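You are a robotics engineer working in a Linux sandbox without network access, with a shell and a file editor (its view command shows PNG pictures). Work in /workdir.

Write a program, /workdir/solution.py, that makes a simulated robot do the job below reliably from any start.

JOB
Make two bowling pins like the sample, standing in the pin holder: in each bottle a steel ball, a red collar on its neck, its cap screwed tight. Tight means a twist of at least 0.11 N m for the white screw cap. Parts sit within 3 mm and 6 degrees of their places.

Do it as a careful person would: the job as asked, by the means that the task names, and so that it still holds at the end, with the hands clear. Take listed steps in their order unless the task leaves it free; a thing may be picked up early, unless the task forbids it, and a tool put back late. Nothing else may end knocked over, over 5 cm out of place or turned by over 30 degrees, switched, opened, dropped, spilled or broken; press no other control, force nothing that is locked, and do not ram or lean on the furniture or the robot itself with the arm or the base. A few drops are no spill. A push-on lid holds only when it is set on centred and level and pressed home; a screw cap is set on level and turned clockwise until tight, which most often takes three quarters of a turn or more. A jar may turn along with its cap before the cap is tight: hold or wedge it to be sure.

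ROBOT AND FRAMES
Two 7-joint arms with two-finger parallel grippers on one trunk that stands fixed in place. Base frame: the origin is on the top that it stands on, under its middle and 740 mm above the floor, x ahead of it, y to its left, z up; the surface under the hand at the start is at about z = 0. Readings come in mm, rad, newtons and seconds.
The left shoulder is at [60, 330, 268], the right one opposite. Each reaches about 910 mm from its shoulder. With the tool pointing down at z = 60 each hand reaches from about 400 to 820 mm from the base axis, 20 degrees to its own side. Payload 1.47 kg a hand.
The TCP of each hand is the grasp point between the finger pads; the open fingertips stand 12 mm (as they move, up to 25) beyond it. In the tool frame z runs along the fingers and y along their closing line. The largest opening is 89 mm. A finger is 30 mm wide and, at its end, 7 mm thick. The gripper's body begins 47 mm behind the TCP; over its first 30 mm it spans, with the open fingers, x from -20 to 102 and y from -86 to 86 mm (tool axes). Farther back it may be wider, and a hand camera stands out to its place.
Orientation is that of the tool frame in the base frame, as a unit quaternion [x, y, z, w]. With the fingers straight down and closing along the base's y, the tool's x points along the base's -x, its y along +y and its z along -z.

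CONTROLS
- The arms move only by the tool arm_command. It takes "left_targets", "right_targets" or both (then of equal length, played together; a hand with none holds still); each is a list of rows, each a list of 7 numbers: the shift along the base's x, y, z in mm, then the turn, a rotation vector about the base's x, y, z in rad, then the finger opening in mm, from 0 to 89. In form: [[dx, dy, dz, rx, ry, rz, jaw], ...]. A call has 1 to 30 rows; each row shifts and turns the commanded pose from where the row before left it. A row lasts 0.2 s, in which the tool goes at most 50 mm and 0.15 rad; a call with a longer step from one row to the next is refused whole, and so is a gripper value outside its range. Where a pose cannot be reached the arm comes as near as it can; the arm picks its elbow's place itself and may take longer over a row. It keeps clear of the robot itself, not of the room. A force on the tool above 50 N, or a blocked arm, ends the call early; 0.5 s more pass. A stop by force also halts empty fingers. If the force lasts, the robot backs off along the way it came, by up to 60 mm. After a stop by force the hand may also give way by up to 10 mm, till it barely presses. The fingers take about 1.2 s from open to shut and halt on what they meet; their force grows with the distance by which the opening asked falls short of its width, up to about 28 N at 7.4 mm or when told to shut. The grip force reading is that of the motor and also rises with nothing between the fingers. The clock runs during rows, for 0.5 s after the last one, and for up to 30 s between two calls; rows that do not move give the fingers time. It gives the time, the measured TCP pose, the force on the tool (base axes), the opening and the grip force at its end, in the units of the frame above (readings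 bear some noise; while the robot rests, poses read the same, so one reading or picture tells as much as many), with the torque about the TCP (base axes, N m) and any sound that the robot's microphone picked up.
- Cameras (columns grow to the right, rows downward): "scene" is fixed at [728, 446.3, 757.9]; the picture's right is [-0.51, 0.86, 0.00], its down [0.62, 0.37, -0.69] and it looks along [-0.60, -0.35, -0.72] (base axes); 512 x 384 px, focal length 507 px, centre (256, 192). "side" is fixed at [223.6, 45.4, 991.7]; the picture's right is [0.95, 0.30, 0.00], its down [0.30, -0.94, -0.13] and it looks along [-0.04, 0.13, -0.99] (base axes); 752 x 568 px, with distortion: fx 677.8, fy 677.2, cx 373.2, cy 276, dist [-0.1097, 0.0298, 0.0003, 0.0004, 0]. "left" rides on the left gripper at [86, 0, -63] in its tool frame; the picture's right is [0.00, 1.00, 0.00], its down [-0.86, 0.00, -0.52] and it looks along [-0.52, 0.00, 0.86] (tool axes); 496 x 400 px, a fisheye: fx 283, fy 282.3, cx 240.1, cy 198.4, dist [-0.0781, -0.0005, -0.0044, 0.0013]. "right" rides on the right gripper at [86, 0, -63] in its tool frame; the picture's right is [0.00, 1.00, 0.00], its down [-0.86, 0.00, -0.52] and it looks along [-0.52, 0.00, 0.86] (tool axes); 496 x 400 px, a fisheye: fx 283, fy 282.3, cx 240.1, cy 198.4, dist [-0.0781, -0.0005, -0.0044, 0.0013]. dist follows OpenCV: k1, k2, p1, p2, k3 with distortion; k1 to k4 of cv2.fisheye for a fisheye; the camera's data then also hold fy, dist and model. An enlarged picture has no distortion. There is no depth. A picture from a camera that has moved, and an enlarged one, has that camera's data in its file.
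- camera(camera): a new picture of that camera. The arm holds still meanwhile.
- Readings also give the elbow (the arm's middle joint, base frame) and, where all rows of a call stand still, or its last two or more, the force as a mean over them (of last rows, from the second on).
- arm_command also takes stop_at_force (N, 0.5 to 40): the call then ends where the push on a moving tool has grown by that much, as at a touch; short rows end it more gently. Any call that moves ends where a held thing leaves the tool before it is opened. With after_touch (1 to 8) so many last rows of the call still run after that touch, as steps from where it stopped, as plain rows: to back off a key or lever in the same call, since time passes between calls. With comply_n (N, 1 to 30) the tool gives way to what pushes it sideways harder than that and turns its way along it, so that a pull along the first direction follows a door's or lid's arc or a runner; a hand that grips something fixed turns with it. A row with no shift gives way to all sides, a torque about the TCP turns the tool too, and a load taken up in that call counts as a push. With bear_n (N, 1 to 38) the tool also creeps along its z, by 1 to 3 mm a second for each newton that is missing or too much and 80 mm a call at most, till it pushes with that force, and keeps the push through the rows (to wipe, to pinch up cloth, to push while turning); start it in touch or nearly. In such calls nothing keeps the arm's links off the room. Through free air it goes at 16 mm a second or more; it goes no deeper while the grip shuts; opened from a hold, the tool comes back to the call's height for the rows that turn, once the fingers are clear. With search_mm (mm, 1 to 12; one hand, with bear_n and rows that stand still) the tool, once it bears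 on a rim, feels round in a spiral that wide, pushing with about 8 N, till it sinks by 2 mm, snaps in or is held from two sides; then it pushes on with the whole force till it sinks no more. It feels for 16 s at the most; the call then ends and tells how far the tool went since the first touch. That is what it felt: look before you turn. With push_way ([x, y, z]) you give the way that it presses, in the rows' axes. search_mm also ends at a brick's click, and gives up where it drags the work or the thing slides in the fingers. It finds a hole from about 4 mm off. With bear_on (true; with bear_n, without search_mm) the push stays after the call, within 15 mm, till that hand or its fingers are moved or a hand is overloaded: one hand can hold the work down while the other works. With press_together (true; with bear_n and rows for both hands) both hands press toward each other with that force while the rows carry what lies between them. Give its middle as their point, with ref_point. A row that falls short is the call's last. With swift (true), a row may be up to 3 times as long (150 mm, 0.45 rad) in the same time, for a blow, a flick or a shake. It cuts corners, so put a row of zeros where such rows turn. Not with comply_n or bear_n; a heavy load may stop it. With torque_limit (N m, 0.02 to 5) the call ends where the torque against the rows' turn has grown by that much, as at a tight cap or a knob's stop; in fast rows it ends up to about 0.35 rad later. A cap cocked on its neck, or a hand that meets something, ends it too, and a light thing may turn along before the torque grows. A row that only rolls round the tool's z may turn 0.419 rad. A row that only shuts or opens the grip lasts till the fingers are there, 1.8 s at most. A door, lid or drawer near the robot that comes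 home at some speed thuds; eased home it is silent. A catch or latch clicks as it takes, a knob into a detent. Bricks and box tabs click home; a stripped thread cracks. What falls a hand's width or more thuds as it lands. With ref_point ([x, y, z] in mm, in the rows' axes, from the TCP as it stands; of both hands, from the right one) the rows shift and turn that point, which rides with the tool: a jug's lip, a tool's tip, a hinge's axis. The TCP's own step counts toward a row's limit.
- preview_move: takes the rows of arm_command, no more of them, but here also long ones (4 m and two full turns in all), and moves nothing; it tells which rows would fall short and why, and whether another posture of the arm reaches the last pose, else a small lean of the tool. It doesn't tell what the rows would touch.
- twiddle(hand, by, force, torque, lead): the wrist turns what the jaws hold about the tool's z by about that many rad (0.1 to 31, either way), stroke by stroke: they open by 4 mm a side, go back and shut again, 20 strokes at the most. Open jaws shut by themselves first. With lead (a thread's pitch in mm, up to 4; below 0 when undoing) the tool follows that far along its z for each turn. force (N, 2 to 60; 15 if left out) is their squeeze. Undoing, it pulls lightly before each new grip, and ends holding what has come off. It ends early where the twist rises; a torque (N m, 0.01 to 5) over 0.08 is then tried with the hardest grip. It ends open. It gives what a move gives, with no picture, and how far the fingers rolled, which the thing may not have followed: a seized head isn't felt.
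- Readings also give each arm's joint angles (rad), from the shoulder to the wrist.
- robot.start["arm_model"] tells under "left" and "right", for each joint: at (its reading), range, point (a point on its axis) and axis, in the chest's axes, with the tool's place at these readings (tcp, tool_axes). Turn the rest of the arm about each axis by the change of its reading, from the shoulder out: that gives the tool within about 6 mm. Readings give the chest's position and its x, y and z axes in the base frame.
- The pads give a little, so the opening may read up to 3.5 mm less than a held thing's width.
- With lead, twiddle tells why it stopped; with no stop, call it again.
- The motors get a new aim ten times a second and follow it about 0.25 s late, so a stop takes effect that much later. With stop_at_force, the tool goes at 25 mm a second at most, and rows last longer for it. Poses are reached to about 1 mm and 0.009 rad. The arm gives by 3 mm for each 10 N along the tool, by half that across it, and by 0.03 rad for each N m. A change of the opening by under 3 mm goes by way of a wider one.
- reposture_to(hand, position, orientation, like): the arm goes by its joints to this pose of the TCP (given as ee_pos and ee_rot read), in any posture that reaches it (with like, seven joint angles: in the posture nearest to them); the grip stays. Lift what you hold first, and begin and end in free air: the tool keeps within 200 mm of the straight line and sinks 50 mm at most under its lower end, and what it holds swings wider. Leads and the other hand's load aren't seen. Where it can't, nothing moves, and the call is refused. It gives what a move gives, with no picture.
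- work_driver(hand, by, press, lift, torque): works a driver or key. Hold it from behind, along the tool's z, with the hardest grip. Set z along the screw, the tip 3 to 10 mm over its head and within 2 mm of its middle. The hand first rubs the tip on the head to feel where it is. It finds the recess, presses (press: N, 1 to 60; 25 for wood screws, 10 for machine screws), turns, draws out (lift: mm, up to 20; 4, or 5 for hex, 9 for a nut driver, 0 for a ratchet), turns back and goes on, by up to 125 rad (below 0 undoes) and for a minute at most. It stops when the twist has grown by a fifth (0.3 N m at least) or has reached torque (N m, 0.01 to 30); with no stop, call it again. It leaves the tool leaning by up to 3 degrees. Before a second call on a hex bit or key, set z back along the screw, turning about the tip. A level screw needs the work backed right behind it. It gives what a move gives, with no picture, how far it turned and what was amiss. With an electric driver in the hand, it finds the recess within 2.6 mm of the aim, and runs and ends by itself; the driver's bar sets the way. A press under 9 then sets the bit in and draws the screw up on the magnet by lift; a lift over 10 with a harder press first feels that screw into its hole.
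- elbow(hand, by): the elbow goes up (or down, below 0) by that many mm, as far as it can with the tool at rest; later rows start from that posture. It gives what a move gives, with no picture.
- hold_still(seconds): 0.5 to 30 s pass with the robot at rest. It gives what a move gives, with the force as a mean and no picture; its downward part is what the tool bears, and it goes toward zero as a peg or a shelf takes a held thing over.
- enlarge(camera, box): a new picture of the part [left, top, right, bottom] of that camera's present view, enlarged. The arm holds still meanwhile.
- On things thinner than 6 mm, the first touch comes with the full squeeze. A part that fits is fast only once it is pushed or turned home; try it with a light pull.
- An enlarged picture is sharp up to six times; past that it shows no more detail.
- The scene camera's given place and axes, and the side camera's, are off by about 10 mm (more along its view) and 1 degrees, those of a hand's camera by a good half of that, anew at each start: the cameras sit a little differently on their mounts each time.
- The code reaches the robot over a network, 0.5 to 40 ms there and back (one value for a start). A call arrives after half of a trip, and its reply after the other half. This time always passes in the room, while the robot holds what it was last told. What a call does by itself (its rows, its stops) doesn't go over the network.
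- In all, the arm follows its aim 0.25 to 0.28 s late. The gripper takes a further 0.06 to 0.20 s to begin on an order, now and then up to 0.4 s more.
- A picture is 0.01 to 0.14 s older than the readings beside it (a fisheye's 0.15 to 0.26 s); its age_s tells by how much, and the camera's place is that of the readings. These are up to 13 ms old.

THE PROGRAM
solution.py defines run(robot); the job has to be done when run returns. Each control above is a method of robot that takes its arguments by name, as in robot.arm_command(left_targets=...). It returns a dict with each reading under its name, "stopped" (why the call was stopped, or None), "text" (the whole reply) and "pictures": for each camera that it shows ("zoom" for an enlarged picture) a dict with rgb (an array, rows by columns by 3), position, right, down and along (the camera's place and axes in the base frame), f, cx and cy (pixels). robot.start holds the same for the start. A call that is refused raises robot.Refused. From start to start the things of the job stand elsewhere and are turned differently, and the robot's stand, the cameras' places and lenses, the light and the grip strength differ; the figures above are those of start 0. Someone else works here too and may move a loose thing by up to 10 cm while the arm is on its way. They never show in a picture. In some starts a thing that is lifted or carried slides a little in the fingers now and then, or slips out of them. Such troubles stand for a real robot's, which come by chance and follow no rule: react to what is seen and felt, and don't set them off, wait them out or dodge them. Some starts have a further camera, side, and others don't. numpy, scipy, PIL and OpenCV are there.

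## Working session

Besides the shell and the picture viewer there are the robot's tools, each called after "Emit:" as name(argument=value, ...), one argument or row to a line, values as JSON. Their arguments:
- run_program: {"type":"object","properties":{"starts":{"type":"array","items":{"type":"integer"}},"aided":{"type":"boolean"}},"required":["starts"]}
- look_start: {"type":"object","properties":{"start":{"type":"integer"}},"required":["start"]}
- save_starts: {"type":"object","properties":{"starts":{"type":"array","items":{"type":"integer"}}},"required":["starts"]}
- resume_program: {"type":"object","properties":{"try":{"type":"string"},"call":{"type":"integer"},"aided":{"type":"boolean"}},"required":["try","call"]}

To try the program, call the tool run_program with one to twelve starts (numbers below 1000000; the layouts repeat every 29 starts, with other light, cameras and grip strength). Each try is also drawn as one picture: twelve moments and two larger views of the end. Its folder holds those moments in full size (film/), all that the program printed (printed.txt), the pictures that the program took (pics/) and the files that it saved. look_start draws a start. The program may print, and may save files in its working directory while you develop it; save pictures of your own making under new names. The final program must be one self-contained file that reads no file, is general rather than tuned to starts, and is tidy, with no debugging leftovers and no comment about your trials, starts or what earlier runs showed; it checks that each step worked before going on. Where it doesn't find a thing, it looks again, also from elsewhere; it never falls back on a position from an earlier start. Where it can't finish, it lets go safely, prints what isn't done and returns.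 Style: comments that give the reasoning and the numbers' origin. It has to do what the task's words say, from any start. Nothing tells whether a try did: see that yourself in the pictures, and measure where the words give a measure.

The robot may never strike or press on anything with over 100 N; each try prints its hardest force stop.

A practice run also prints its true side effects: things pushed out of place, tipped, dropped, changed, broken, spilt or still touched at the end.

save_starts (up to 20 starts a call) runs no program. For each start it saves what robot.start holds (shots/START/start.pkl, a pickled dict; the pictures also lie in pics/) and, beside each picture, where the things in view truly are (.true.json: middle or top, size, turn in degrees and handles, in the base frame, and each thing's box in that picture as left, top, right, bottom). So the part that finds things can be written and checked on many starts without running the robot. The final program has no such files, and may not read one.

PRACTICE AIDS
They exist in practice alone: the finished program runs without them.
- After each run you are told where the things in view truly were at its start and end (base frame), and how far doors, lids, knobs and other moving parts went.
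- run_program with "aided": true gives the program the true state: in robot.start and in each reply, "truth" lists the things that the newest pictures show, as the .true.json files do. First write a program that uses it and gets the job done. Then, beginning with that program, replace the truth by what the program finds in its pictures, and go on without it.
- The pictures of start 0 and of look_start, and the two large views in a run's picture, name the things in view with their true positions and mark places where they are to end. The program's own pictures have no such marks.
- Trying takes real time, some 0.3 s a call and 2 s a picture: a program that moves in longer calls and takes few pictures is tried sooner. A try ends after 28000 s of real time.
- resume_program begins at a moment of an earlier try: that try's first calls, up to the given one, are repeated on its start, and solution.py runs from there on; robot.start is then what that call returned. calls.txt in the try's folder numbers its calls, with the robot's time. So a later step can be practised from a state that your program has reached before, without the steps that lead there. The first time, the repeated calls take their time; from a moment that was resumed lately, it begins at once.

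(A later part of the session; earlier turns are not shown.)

```bash
cd /workdir && for r in 128 122; do echo == $r; awk '/ball/&&/take/{n=NR} {L[NR]=$0} /would not go/{if(!d){for(i=n-1;i<n+34;i++)print L[i]; d=1}}' runs/041_start$r/log.txt | cut -c1-200 | sed 's/Tz [-0-9. ]*w/w/'; done; grep -n "stopped" runs/041_start128/log.txt | cut -c1-220 | head -5
```

```text
== 128
 251  131 #74    fit measure<take v17 ball 0.62/29 [223.7 475.8  14. ] moved [-0.2 -0.6  0. ] tilt 0.0 ('true', [225.0, 475.0, 14.0], 0)
 253  131 #75    fit take<g v18 ball 1.00/69 [223.6 476.3  14. ] moved [-0.1  0.5  0. ] tilt 0.0 ('true', [225.0, 475.0, 14.0], 0)
 255  133 #77       arm l 3  [223.1, 519.6, 69.7] F [-0.7, -0.5, -0.3] w 36.2 q7 -2.887  
 257  136 #78       arm l 12 {'stop_at_force': 6.0} [223.6, 483.7, 37.2] F [0.0, 0.0, -0.1] w 36.2 q7 -2.906  
 259  137 #79       arm l 1  [223.6, 483.7, 37.2] F [-0.1, 0.03, 0.1] w 15.9 q7 -2.906  
 261  138 #80       arm l 4 {'stop_at_force': 15} [223.3, 483.7, 49.0] F [-0.6, -0.4, -0.2] w 15.9 q7 -2.899  
 262  140 #81       arm l 4  [222.7, 542.9, 94.3] F [0.3, -0.2, -0.2] w 15.9 q7 -2.882  
 262  140 #81 fit_in left pin-1:1
 265  142 #82       rep l 0  [223.4, 274.1, 186.8] F [1.0, -1.0, 0.4] w 15.9 q7 -2.583  
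 268  142 #83    fit aim<fit_in v19 ball 0.74/43 [217.1 268.3 175.6] moved [-2.6  0.7 11.9] tilt 0.3 ('true', [220.0, 267.0, 164.0], 10)
 268  142 #83    fit aim<fit_in v19 ball 0.48/46 [219.5 263.  168. ] moved [ 1.6 -1.5  0.8] tilt 0.3 ('true', [220.0, 267.0, 164.0], 10)
 268  142 #83    fit aim<fit_in v19 ball 0.51/45 [219.5 262.7 170.3] moved [ 2.2 -0.6  8. ] tilt 0.3 ('true', [220.0, 267.0, 164.0], 10)
 268  142 #83    fit aim<fit_in v19 ball 0.74/43 [217.1 268.3 175.4] moved [-1.9  1.8 16.6] tilt 0.3 ('true', [220.0, 267.0, 164.0], 10)
 268  142 #83    fit aim<fit_in v19 ball 0.74/43 [217.1 268.3 175.5] moved [-4.3 -2.4 15.4] tilt 0.3 ('true', [220.0, 267.0, 164.0], 10)
 268  142 #83    fit aim<fit_in v19 ball 0.41/44 [224.7 269.6 162.9] moved [ 2.7 -2.1 -2.1] tilt 0.3 ('true', [220.0, 267.0, 164.0], 10)
 268  142 #83    fit aim<fit_in v19 ball 0.74/43 [217.1 268.2 175.7] moved [-3.2 -0.5  7.3] tilt 0.3 ('true', [220.0, 267.0, 164.0], 10)
 268  142 #83    fit aim<fit_in v19 ball 0.47/49 [215.4 262.1 156.6] moved [ -0.7   0.6 -14.2] tilt 0.3 ('true', [220.0, 267.0, 164.0], 10)
 268  142 #83    fit aim<fit_in v19 ball 0.30/53 [215.5 260.9 147.2] moved [  0.8   1.9 -18. ] tilt 0.3 ('true', [220.0, 267.0, 164.0], 10)
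 268  142 #83    fit aim<fit_in v19 ball 0.47/49 [215.6 262.  152.9] moved [ 0.4  2.1 -6.3] tilt 0.3 ('true', [220.0, 267.0, 164.0], 10)
 268  142 #83    fit aim<fit_in v19 ball 0.47/49 [217.6 262.1 152.6] moved [ 0.2 -1.5 -2.1] tilt 0.3 ('true', [220.0, 267.0, 164.0], 10)
 268  142 #83    fit aim<fit_in v19 ball 0.74/43 [217.1 268.3 175.3] moved [-3.3 -0.6 21.5] tilt 0.3 ('true', [220.0, 267.0, 164.0], 10)
 268  142 #83    fit aim<fit_in v19 ball 0.23/57 [224.9 274.6 147.5] moved [ 1.7  1.  -9.1] tilt 0.3 ('true', [220.0, 267.0, 164.0], 10)
 268  142 #83    fit aim<fit_in v19 ball 0.52/50 [224.2 278.4 163.5] moved [-0.5  2.3  1.4] tilt 0.3 ('true', [220.0, 267.0, 164.0], 10)
 268  142 #83    fit aim<fit_in v19 ball 0.50/50 [224.  278.3 164.9] moved [-0.2  3.  -3.3] tilt 0.3 ('true', [220.0, 267.0, 164.0], 10)
 268  142 #83    fit aim<fit_in v19 ball 0.21/47 [223.5 269.8 176.6] moved [ 1.5 -1.7  4.1] tilt 0.3 ('true', [220.0, 267.0, 164.0], 10)
 268  142 #83    fit aim<fit_in v19 ball 0.74/43 [217.1 268.2 175.9] moved [-1.8  2.   2.3] tilt 0.3 ('true', [220.0, 267.0, 164.0], 10)
 268  142 #83    fit locate<aim v19 bottle 0.94/34 [218.5 270.1  67.3] moved [-1.8  2.  -0.7] tilt 0.0 ('true', [220.0, 268.0, 68.0], 0)
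 271  144 #84       arm l 4  [225.7, 275.7, 152.5] F [0.2, -0.7, -0.7] w 15.9 q7 -2.628  
 273  145 #85       arm l 2  [226.6, 276.1, 151.8] F [-0.3, -0.2, 6.3] w 15.9 q7 -2.632  
 274  146 #86       arm l 2  [226.2, 276.9, 151.1] F [0.7, -1.7, 11.2] w 15.9 q7 -2.634  
 276  147 #87       arm l 2  [226.3, 276.5, 150.8] F [0.1, -0.7, 16.8] w 15.9 q7 -2.634  
 278  148 #88       arm l 2  [226.2, 275.7, 150.7] F [1.1, -0.3, 20.5] w 15.9 q7 -2.635  
 279  149 #89       arm l 2  [225.2, 276.4, 150.4] F [1.5, -0.8, 22.7] w 15.9 q7 -2.639  
 283  151 #90       arm l 8 {'bear_n': 4.0} [222.2, 275.6, 152.0] F [0.55, 0.1, 6.97] w 15.9 q7 -2.628  
 286  153 #91       arm l 9 {'stop_at_force': 15} [221.3, 274.3, 185.8] F [0.1, 0.1, -0.2] w 15.9 q7 -2.569  
== 122
 298  165 #96    fit measure<take v21 ball 0.69/36 [295.8 133.5  14. ] moved [-0.2  0.1  0. ] tilt 0.0 ('true', [296.0, 133.0, 14.0], 0)
 300  165 #97    fit take<g v22 ball 0.86/78 [295.7 133.4  14. ] moved [-0.1 -0.1  0. ] tilt 0.0 ('true', [296.0, 133.0, 14.0], 0)
 302  167 #99       arm r 3  [295.5, 133.2, 81.4] F [0.5, 0.5, -0.7] w 36.0 q7 2.028  
 304  170 #100       arm r 12 {'stop_at_force': 6.0} [296.4, 134.2, 35.2] F [0.0, -0.7, 0.8] w 36.0 q7 2.025  
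 305  171 #101       arm r 2  [295.4, 134.1, 33.2] F [-0.5, -0.3, -0.5] w 36.0 q7 2.026  
 306  172 #102       arm r 2  [295.5, 133.1, 30.7] F [-0.7, 0.0, -0.7] w 36.0 q7 2.025  
 308  173 #103       arm r 1  [295.6, 133.2, 31.2] F [0.09, 0.17, 0.74] w 15.6 q7 2.018  
 310  175 #104       arm r 5 {'stop_at_force': 15} [295.7, 132.1, 46.4] F [-0.5, 0.2, -0.5] w 15.6 q7 2.018  
 312  176 #105       arm r 4  [294.7, 133.2, 117.1] F [-0.5, 0.2, -0.3] w 15.6 q7 2.026  
 312  176 #105 fit_in right pin1:1
 314  177 #106       rep r 0  [295.0, 133.2, 187.9] F [0.2, 0.0, 0.0] w 15.6 q7 2.032  
 315  178 #107       rep r 0  [220.6, 153.7, 180.8] F [0.5, 0.1, 0.0] w 15.6 q7 1.782  
 318  178 #108    fit aim<fit_in v23 ball 1.00/51 [221.5 153.7 169.2] moved [ 1.  -0.1  5.1] tilt 0.2 ('true', [221.0, 154.0, 168.0], 1)
 318  178 #108    fit locate<aim v23 bottle 1.00/367 [220.2 154.4  68.4] moved [0.  0.6 0.4] tilt 0.0 ('true', [220.0, 154.0, 68.0], 0)
 320  180 #109       arm r 3  [217.9, 154.2, 151.9] F [0.0, -0.1, -0.3] w 15.6 q7 1.798  
 321  181 #110       arm r 2  [220.3, 155.0, 149.9] F [0.2, 0.6, -0.2] w 15.6 q7 1.794  
 322  182 #111       arm r 2  [219.1, 154.1, 149.8] F [-0.4, 0.6, -1.1] w 15.6 q7 1.796  
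 325  184 #112       arm r 8 {'bear_n': 4.0} [219.6, 154.9, 149.1] F [-0.18, -0.66, 3.38] w 15.6 q7 1.796  
 328  186 #113       arm r 9 {'stop_at_force': 15} [219.6, 154.1, 178.6] F [0.4, 0.2, -1.1] w 15.6 q7 1.792  
 330  187 #114       arm r 2  [220.0, 153.4, 180.4] F [-0.5, 0.9, -0.2] w 15.6 q7 1.778  
 334  187 #115    fit aim<fit_in v24 ball 0.96/54 [221.1 153.  169. ] moved [ 0.2 -0.3  0.2] tilt 0.4 ('true', [220.0, 153.0, 168.0], 1)
 334  187 #115    fit locate<aim v24 bottle 1.00/367 [220.5 154.4  68.5] moved [0.2 0.  0.5] tilt 0.0 ('true', [220.0, 154.0, 68.0], 0)
 335  189 #116       arm r 3  [219.1, 155.9, 153.7] F [0.3, 0.3, 0.0] w 15.6 q7 1.789  
 337  190 #117       arm r 2  [219.2, 154.8, 149.8] F [0.3, 0.3, -1.0] w 15.6 q7 1.789  
 341  192 #118       arm r 8 {'bear_n': 4.0} [219.7, 155.9, 149.1] F [-0.42, -0.66, 3.26] w 15.6 q7 1.789  
 344  194 #119       arm r 9 {'stop_at_force': 15} [219.6, 156.3, 179.0] F [-0.1, 0.5, 0.2] w 15.6 q7 1.785  
 346  195 #120       arm r 2  [220.2, 152.8, 179.8] F [0.5, 0.0, -0.2] w 15.6 q7 1.784  
 348  195 #121    fit aim<fit_in v25 ball 0.98/54 [221.2 152.5 168.3] moved [-0.1  0.1 -0.1] tilt 0.4 ('true', [220.0, 153.0, 167.0], 1)
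 349  195 #121    fit locate<aim v25 bottle 1.00/367 [220.4 154.4  68.3] moved [-0.1  0.   0.3] tilt 0.0 ('true', [220.0, 154.0, 68.0], 0)
 350  197 #122       arm r 3  [220.4, 154.2, 152.6] F [0.5, -0.6, 0.1] w 15.6 q7 1.796  
 352  198 #123       arm r 2  [219.0, 154.7, 150.1] F [-0.4, 0.3, -0.3] w 15.6 q7 1.799  
 353  199 #124       arm r 2  [219.0, 154.7, 149.2] F [-1.0, 0.1, 0.2] w 15.6 q7 1.799  
 357  201 #125       arm r 8 {'bear_n': 4.0} [219.2, 155.5, 149.2] F [-0.49, -0.75, 3.54] w 15.6 q7 1.799  
 360  203 #126       arm r 9 {'stop_at_force': 15} [217.8, 154.9, 178.6] F [0.3, -0.4, -0.8] w 15.6 q7 1.803  
 361  204 #127       arm r 2  [220.3, 153.0, 180.4] F [0.1, -0.3, -0.2] w 15.6 q7 1.775  
192: 342  184 #117       arm l 2  [229.2, 277.1, 151.9] F [0.1, 0.4, 5.1] Tz 0.01 -0.02 w 15.9 q7 -2.62 stopped in row 2 (left hand): the force on the tool passed its limit at 52 N (the readings are from after the stop);
```

```bash
cd /workdir; ls; wc -l src/*.py; cat src/g_job.py
```

```text
__pycache__
build.py
calib.pkl
dev.py
devpatch.py
domes.pkl
dry.py
dryall.sh
ds.py
dv.py
ed.py
exp1.py
fake.py
k0.py
kin.py
lg.sh
lib.py
map.pkl
mont.py
pics
pr.sh
pv.py
runs
shots
show.py
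solution.py
src
start0
sv.py
svc.pkl
t1.py
t10.py
t11.py
t12.py
t13.py
t14.py
t15.py
t16.py
t17.py
t18.py
t19.py
t2.py
t20.py
t21.py
t22.py
t23.py
t24.py
t25.py
t26.py
t27.py
t28.py
t29.py
t3.py
t30.py
t31.py
t32.py
t33.py
t34.py
t35.py
t36.py
t37.py
t38.py
t39.py
t4.py
t40.py
t41.py
t42.py
t43.py
t44.py
t45.py
t46.py
t47.py
t48.py
t5.py
t6.py
t7.py
t8.py
t9.py
tr.py
v
vz.py
   52 src/a_head.py
  306 src/b_arm.py
  263 src/c_camera.py
  372 src/d_find.py
  168 src/e_rig.py
  217 src/f_plan.py
  411 src/g_job.py
 1789 total
# ---------------------------------------------------------------- the job

# Where each hand looks from: the TCP's place, its yaw and its lean (degrees). Together they show
# all the table within reach from several sides, also round the robot's foot and the post.
SURVEY = {
    'right': [((230, -20, 290), 0, 0), ((290, 40, 300), 80, -15), ((330, 120, 280), 180, 10),
              ((250, 150, 290), -90, -15), ((430, 20, 290), 180, -15)],
    'left': [((320, 250, 290), 0, -15), ((310, 380, 290), 60, 0), ((340, 470, 280), 180, 10),
             ((260, 520, 290), -90, -15), ((430, 270, 290), 180, -15)]}
LOOK_GAP = 32.0  # a held part is aimed from this far above its place, so that the camera sees both
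TOUCH, BEARING = 6.0, 4.0  # N: well above the force readings' noise of 0.5 N, and moves nothing much
# N m. The task asks for 0.11; the mean of three readings scatters by 0.01, and weak pads slip at about 0.2.
TIGHT = 0.15
ASKEW = 6.5  # a part that has missed its place is 11 mm too high or more; heights show up to 3 mm off
HOOKED = ('collar', 'cap')
NEARBY = np.vstack([np.zeros(3), circle(5, 0, count=6), circle(10, 0, count=10)])  # a fit finds its way from 3 mm off
ATTEMPTS = 14


class Job:
    def __init__(self, robot):
        self.table = Table()
        self.rig = Rig(robot, self.table)
        self.failed = []  # the tool poses of grips that did not get their part up

    def survey(self, vary):
        """Look the table over with both hand cameras. A later round varies the views' places and turns."""
        rig, views = self.rig, []
        self.table.known = False
        for hand, stations in SURVEY.items():
            rig.park(OTHER[hand])
            space = rig.space(hand, rig.width(hand))
            found = [best_posture(space, [(place + vary * np.array([25.0, 40, 0]), tool_down(*np.radians([yaw + 25 * vary, lean])))])
                     for place, yaw, lean in stations]
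            goals = [q[0] for _, q in filter(None, found)]
            while goals:
                rig.travel(hand, goals.pop(int(np.argmin([abs(q - rig.joints(hand)).max() for q in goals]))))
                views.append(rig.look(hand))
        self.table.update(views)

    def take(self, hand, grip, posture, part):
        """Go to a loose part, measure it from close by, and lift it. Gives False where the
        robot will not make that grip."""
        rig = self.rig
        self.failed.append(grip.on(part))
        rig.park(OTHER[hand])
        rig.grip(hand, grip.opening)
        rig.travel(hand, posture)
        # A ball mirrors the table along its rim, so less of its outline shows.
        if self.table.measure([rig.look(hand)], part, (6, 4, 3, 2)) < (0.25 if part.kind == 'ball' else 0.45):
            raise Setback(f'the {part.kind} is no longer where it was seen')
        if part.kind == 'ball':
            guess = Part('ball', part.pos)
            part.pos = (best_fit(rig.look(hand, part.solids()[0]), [guess], freedom([3, 3, 0], [0, 0, 0])) or part).pos
        pos, axes = grip.on(part)
        if not rig.reaches(hand, pos - axes[:, 2]):
            return False
        rig.move(hand, pos - (50 if part.kind != 'bottle' else 70) * axes[:, 2], axes)
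        if not rig.feel(hand, pos - 2 * axes[:, 2], axes, TOUCH):
            raise Setback(f'the fingers met something on their way to the {part.kind}')
        rig.align(hand, pos, 0.9)
        held = grip.holding(part.kind)
        held.pos += (pos - rig.pose(hand)[0]) @ axes * [1, 0, 1]
        self.clasp(hand, part.kind)
        rig.held[hand] = held
        self.table.loose.remove(part)
        rig.feel(hand, pos + LIFT * UP, None, 15)
        self.failed.pop()
        rig.move(hand, pos - APPROACH * axes[:, 2])
        return True

    def clasp(self, hand, kind):
        """Shut the fingers on a part; its width tells that they have it. The pads give by up to 3.5 mm."""
        self.rig.grip(hand, 0)
        if not -4.5 < self.rig.width(hand) - 2 * RADIUS[kind] < 2:
            raise Setback(f'the {hand} hand did not get hold of the {kind}')

    def let_go(self, hand, bearing=False):
        """Open and draw back. A falling ball can kick the light bottle out of its hole, so there
        the fingers open only just enough, and keep bearing on the bottle's rim."""
        rig = self.rig
        rig.held[hand] = None
        if bearing:
            rig.open_bearing(hand, rig.width(hand) + 3.6, BEARING)
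        else:
            rig.grip(hand, rig.width(hand) + RELEASE)
        pos, axes = rig.pose(hand)
        rig.move(hand, pos - 35 * axes[:, 2] + 4 * UP, step=12)
        rig.move(hand, withdrawn(pos, axes))

    def plan_aside(self, hand, held, without=()):
        """The cost and posture for standing a held part on a free spot, and that seat."""
        for spot in self.table.free_spots():
            seat = spot + HALF_HEIGHT[held.kind] * UP
            plan = plan_setting(self.rig, hand, held, seat + 2 * UP, 60, without)
            if plan:
                return *plan, seat
        return None

    def set_aside(self, hand):
        rig, held = self.rig, self.rig.held[hand]
        plan = self.plan_aside(hand, held)
        if plan is None:
            raise Setback(f'there is no room to put the {held.kind} down')
        rig.park(OTHER[hand])
        rig.travel(hand, *plan[1])
        pos = rig.pose(hand)[0] + plan[2] - rig.load(hand).pos
        rig.feel(hand, pos + 6 * UP, None, TOUCH)
        rig.press(hand, BEARING, pos[2] - 15)
        self.table.loose.append(Part(held.kind, np.r_[rig.load(hand).pos[:2], plan[2][2]]))
        self.let_go(hand)

    def first_plan(self, parts, onward):
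        """The first of the parts that a hand can take and set down again, and how."""
        for part in parts:
            plan = plan_taking(self.rig, part, lambda hand, held: onward(hand, held, [part]), self.failed)
            if plan:
                return *plan, part
        return None

    def fetch(self, kind, pin):
        """Take up a part of that kind, with a hand that can bring it to the pin. Where no grip
        allows that, the part or one of its neighbours is first moved to a free spot."""
        table, unmoved = self.table, list(self.table.loose)
        for _ in range(8):
            parts = sorted((part for part in table.loose if part.kind == kind), key=lambda part: -pin.side * table.side(part))
            if not parts:
                raise Setback(f'no {kind} was found')
            plan = self.first_plan(parts, lambda hand, held, without: self.plan_fitting(hand, held, pin, without))
            if plan:
                if self.take(*plan):
                    return plan[0]
                continue
            gaps = {other: min(flat_gap(other.pos, part.pos) for part in parts) for other in unmoved}
            plan = self.first_plan(sorted((other for other in unmoved if gaps[other] < 110), key=gaps.get), self.plan_aside)
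            if plan is None:
                break
            if self.take(*plan):
                unmoved.remove(plan[3])
                self.set_aside(plan[0])
        raise Setback(f'no hand can get at the {kind}')

    def plan_fitting(self, hand, held, pin, without=()):
        hover = MEETS[held.kind] + LOOK_GAP - HOME[held.kind]
        return plan_setting(self.rig, hand, held, pin.part(held.kind).pos, hover, [pin, *without], held.kind in HOOKED)

    def locate(self, view, pin, covers=()):
        """Measure where a pin, or its empty hole, stands; parts that may hide it are given. Gives the
        height at which it shows: the cameras' places are only known to about 2 mm along their view."""
        table = self.table
        old = table.holder if pin.done == 0 else pin.part('bottle')
        behind = [*covers, *(part for other in table.pins for part in other.parts() if other is not pin or part.kind != 'bottle')]
        behind += [table.holder] * (pin.done > 0)
        new = best_fit(view, [type(old)(old.kind, old.pos + shift, old.axes, behind) for shift in NEARBY],
                       freedom([4, 4, 3], [0, 0, 0.02]))
        if new is None:
            raise Setback(f'the {old.kind} is no longer where it was seen')
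        if pin.done == 0:
            table.slabs[1] = Slab(new.kind, new.pos * [1, 1, 0], new.axes)
        pin.place = table.hole(pin) if pin.done == 0 else new.pos * [1, 1, 0]
        return new.pos[2]

    def aim(self, hand, pin):
        """Measure the held part and its place in one picture, so that the camera's errors cancel.
        The pads centre a part between them; along them it may have slid or tipped."""
        rig = self.rig
        part, (pos, axes) = rig.load(hand), rig.pose(hand)
        level = MEETS[part.kind] - HALF_HEIGHT[part.kind]
        view = rig.look(hand, np.vstack(part.solids() + [circle(26, z, pin.place) for z in (level, max(level - 35, 24))]))
        seen = best_fit(view, [Part(part.kind, part.pos + axes @ slide, part.axes) for slide in NEARBY[:, [0, 2, 1]]],
                        freedom([3, 0.5, 3], [0, 0.1 * (part.kind != 'ball'), 0], axes))
        if seen:
            rig.held[hand] = Part(part.kind, (seen.pos - pos) @ axes, axes.T @ seen.axes)
        self.locate(view, pin, [rig.load(hand)])

    def hook(self, hand, pin, axes):
        """A collar or cap fits its neck to under a millimetre, finer than the arm moves. So it is
        tipped, its low edge dipped beside the neck and drawn against it, and only then set level.
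        The bottle gives by that millimetre or two, and so centres itself in the bore."""
        rig, held, aslant = self.rig, self.rig.held[hand], tipped(axes)
        low = unit(aslant @ held.axis * [1, 1, 0])
        edge = held.pos + BORE * low @ axes - HALF_HEIGHT[held.kind] * held.axis
        rim = pin.place + (HOME['bottle'] + HALF_HEIGHT['bottle']) * UP + NECK_RADIUS * low
        rig.move(hand, rim + 3.5 * low + 7 * UP - aslant @ edge, aslant, step=15)
        rig.align(hand, rim + 3.5 * low + 3 * UP - aslant @ edge, 0.7)
        for out, depth, turned in ((3.5, 3, aslant), (-1.2, 3, aslant), (-1.2, 3.5, axes), (BORE - NECK_RADIUS, 6, axes)):
            rig.feel(hand, rim + out * low - depth * UP - turned @ edge, turned, TOUCH)

    def fit_in(self, hand, pin):
        """Lower the held part to its place. The height at which it bears tells whether it went home."""
        rig = self.rig
        kind, plan = rig.held[hand].kind, self.plan_fitting(hand, rig.held[hand], pin)
        if plan is None:
            raise Setback(f'the {hand} hand cannot bring the {kind} to its place')
        rig.travel(hand, *np.roll(plan[1], -pin.setbacks, axis=0))  # after a setback, from another side
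        above = rig.pose(hand)
        for _ in range(5):
            self.aim(hand, pin)
            held, axes = rig.held[hand], rig.pose(hand)[1]
            axes = upright(held, np.arctan2(-axes[0, 1], axes[1, 1]))
            origin = pin.place - axes @ held.pos
            if kind in HOOKED:
                self.hook(hand, pin, axes)
            else:
                rig.move(hand, origin + (MEETS[kind] + 9) * UP, axes, step=15)
                rig.align(hand, origin + (MEETS[kind] + 5) * UP, 0.7)
            rig.press(hand, BEARING, origin[2] + HOME[kind] + 0.7)
            if rig.load(hand).pos[2] < HOME[kind] + 3:
                return self.let_go(hand, kind == 'ball')
            rig.feel(hand, np.r_[rig.pose(hand)[0][:2], above[0][2]], None, 15)
            rig.move(hand, *above)
        raise Setback(f'the {kind} would not go into its place')

    def inspect(self, view, pin, kind):
        """Find what was put on a pin; gives that part as it sits, or None."""
        behind = {'bottle': [self.table.holder], 'collar': pin.parts(), 'cap': []}[kind]
        heights = [HOME[kind]] + [TIGHT_CAP_HEIGHT] * (kind == 'cap') + [*np.linspace(HOME[kind], MEETS[kind], 4)[1:]]
        return best_fit(view, [Part(kind, pin.place + height * UP, behind=behind) for height in heights],
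                        freedom([1, 1, 4], [0.05, 0.05, 0]))

    def holds_ball(self, pin):
        """Look straight down the bottle's neck. The floor is evenly dull, its light varying by
        a third; a ball shines more than twice as brightly as the shadow round it."""
        hand, posture = plan_looking(self.rig, pin.place, -0.4, 265)
        self.rig.park(OTHER[hand])
        self.rig.travel(hand, posture)
        view = self.rig.look(hand, circle(14, 124, pin.place))
        self.locate(view, pin)
        inside = np.vstack([circle(radius, 124, pin.place) for radius in np.arange(1, 7.6, 0.25)])
        dark, bright = np.percentile(view.sample(view.shade('light'), inside), [4, 85])
        return bright > 1.7 * dark

    def is_home(self, pin, kind, hand=None):
        """Check a step by sight. A part that sits askew counts as a loose one, to be taken up again."""
        if kind == 'ball':
            return self.holds_ball(pin)
        if hand is None:
            hand, posture = plan_looking(self.rig, pin.place, 0, 265)
            self.rig.park(OTHER[hand])
            self.rig.travel(hand, posture)
        part = self.inspect(self.rig.look(hand, pin.outline(20 if kind == 'bottle' else 85)), pin, kind)
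        if part and part.pos[2] < HOME[kind] + ASKEW:
            return flat_gap(part.pos, pin.place) < 5
        self.table.loose += [part] if part else []
        return False

    def twist(self, hand, pin):
        """The torque with which a hand turns a cap clockwise: the mean of what both wrists feel about the pin's axis."""
        felt = {h: self.rig.last[h + '_ft_torque'][2] + np.cross(self.rig.pose(h)[0] - pin.place, self.rig.last[h + '_force'])[2] / 1000
                for h in HANDS}
        return (felt[hand] - felt[OTHER[hand]]) / 2

    def turn(self, hand, pin, angle, step, **options):
        """Turn the tool clockwise about the pin's axis; gives the angle that it really turned by."""
        rig = self.rig
        (pos, axes), count = rig.pose(hand), int(np.ceil(angle / step))
        rig.rows(hand, [[0, 0, 0, 0, 0, -angle / count]] * count + [np.zeros(6)],
                 ref_point=[*map(float, (pin.place - pos)[:2]), 0.0], **options)
        return -Rotation.from_matrix(rig.pose(hand)[1] @ axes.T).as_rotvec()[2]

    def screw(self, plan, pin):
        """Turn the cap clockwise, stroke by stroke, till it is tight."""
        rig, hand, (last, first), turned = self.rig, plan.hand, plan.yaws, 0.0
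        while turned < 14:  # the thread takes a turn and a half, and draws the cap down 3.3 mm a turn
            pos, axes = cap_grip(pin.place + max(TIGHT_CAP_HEIGHT, HOME['cap'] - turned / 2) * UP, first)
            rig.grip(hand, CAP_OPENING)
            rig.move(hand, pos, axes)
            rig.align(hand, pos, 0.9)
            self.clasp(hand, 'cap')
            left, twists = first - last, []
            while left > 0.3:
                made = self.turn(hand, pin, left - 0.2, 0.14, torque_limit=0.1, bear_n=BEARING, push_way=[0, 0, -1])
                # A stop by torque lets the wrists spring back. So the cap is then turned on in
                # small plain steps, after which the twist stands and can be read.
                seated = bool(rig.last['stopped'])
                while seated and made < left:
                    made += max(0.03, self.turn(hand, pin, 0.045, 0.03))
                    twists.append(self.twist(hand, pin))
                    if sum(twists[-3:]) > 3 * TIGHT:
                        return
                    seated = twists[-1] > 0.05
                left, turned = left - max(made, 0.2), turned + max(made, 0.2)
        raise Setback('the cap did not get tight')

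    def visit_cap(self, plan, pin):
        """Come down on a held pin's cap, screw it tight and go up again."""
        rig, hand, yaw = self.rig, plan.hand, np.mean(plan.yaws)
        rig.grip(hand, CAP_OPENING)
        rig.travel(hand, plan.above)
        cap = self.inspect(rig.look(hand, pin.outline(85)), pin, 'cap')
        if cap is None:
            raise Setback('the cap is no longer on the bottle')
        pin.place = cap.pos * [1, 1, 0]
        if not rig.feel(hand, *cap_grip(pin.part('cap').pos, yaw), TOUCH):
            raise Setback('the fingers met something on their way to the cap')
        self.screw(plan, pin)
        rig.grip(hand, CAP_OPENING)
        rig.move(hand, *cap_grip(pin.part('cap').pos, yaw))
        rig.move(hand, *cap_grip(pin.part('cap').pos, yaw, OVER_CAP), step=15)

    def hold(self, plan, pin):
        """Take a pin's bottle from the side."""
        rig, hand, (pos, axes), planned = self.rig, OTHER[plan.hand], plan.hold, pin.place
        rig.park(plan.hand)
        rig.grip(hand, HOLD_OPENING)
        rig.travel(hand, plan.beside)
        self.locate(rig.look(hand, pin.outline(60)), pin)
        pos = pos + pin.place - planned
        rig.move(hand, pos - 50 * axes[:, 2], axes)
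        if not rig.feel(hand, pos, axes, TOUCH):
            raise Setback('the fingers met something on their way to the bottle')
        rig.align(hand, pos, 0.5)
        self.clasp(hand, 'bottle')

    def tighten(self, pin):
        """One hand holds the bottle from the side while the other screws its cap down."""
        rig, plan = self.rig, plan_screwing(self.rig, pin)
        if plan is None:
            raise Setback('the hands cannot both get at the pin')
        self.hold(plan, pin)
        hand = OTHER[plan.hand]
        (pos, axes), place = rig.pose(hand), pin.place
        for shift in plan.carry:
            rig.feel(hand, pos + shift, axes, 15)
        pin.place = place + (rig.pose(hand)[0] - pos) * [1, 1, 0]
        try:
            self.visit_cap(plan, pin)
        finally:  # tight or not, a pin that was lifted out goes back into its hole
            self.retreat(plan.hand)
            if plan.carry:
                for shift in plan.carry[-2::-1]:
                    rig.feel(hand, pos + shift, axes, 15)
                rig.align(hand, pos + 17 * UP, 0.7)
                rig.press(hand, BEARING, pos[2] + 0.7)
                pin.place = place
        rig.grip(hand, HOLD_OPENING)
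        rig.move(hand, pos - 50 * axes[:, 2], step=15)
        rig.move(hand, withdrawn(pos, axes))
        # A cocked cap gets tight too, but stays up. Its height is taken against the bottle's, from the side.
        view = rig.look(hand, pin.outline(60))
        error, cap = self.locate(view, pin) - HOME['bottle'], self.inspect(view, pin, 'cap')
        if cap is None or error > ASKEW or cap.pos[2] - error > (TIGHT_CAP_HEIGHT + HOME['cap']) / 2:
            raise Setback('the pin is not right down in its hole, or its cap not right down on it')

    def advance(self, pin):
        """Do a pin's next step."""
        if pin.done == len(STEPS):
            self.tighten(pin)
        else:
            kind = STEPS[pin.done]
            # A part that is missing after a setback may have ended in its place all the same.
            if not (pin.setbacks and self.table.lacks(kind) and self.is_home(pin, kind)):
                hand = self.fetch(kind, pin)
                self.fit_in(hand, pin)
                if not self.is_home(pin, kind, hand):
                    raise Setback(f'the {kind} does not sit in its place')
        pin.done, pin.setbacks = pin.done + 1, 0

    def retreat(self, hand):
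        """Get a hand away from the table. What it carries is first put down on a free spot."""
        rig = self.rig
        pos, axes = rig.pose(hand)
        if rig.held[hand]:
            if pos[2] < 170:
                rig.feel(hand, pos + 50 * UP, None, 15)
            self.set_aside(hand)
        elif pos[2] < 170:
            if rig.jaw[hand] == 0:
                rig.grip(hand, min(OPEN, rig.width(hand) + RELEASE))
            rig.feel(hand, pos - 60 * axes[:, 2], None, 15)
        rig.park(hand)

    def clear_away(self):
        for hand in sorted(HANDS, key=lambda hand: -self.rig.pose(hand)[0][2]):
            self.retreat(hand)

    def unfinished(self):
        return [pin for pin in self.table.pins if pin.done <= len(STEPS)]

    def work(self, attempt):
        """Survey the table and do all that is left, both pins step by step."""
        if attempt:
            self.clear_away()
        self.survey((attempt + 1) % 3 - 1)
        while pins := [pin for pin in self.unfinished() if pin.setbacks < 4]:
            pin = min(pins, key=lambda pin: pin.done)
            try:
                self.advance(pin)
            except Setback:
                pin.setbacks += 1
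                raise


def persist(robot, action, times):
    """Call action(attempt) till it goes through."""
    for attempt in range(times):
        try:
            return action(attempt)
        except (Setback, robot.Refused) as setback:
            print('Setback:', setback)


def run(robot):
    job = Job(robot)
    persist(robot, job.work, ATTEMPTS)
    persist(robot, lambda attempt: job.clear_away(), 4)
    for pin in job.unfinished():
        left = [f'put the {kind} in' for kind in STEPS[pin.done:]] + ['tighten the cap']
        print('Not done for one pin:', ', '.join(left))
    if not job.unfinished():
        print('Both pins are made.')
```

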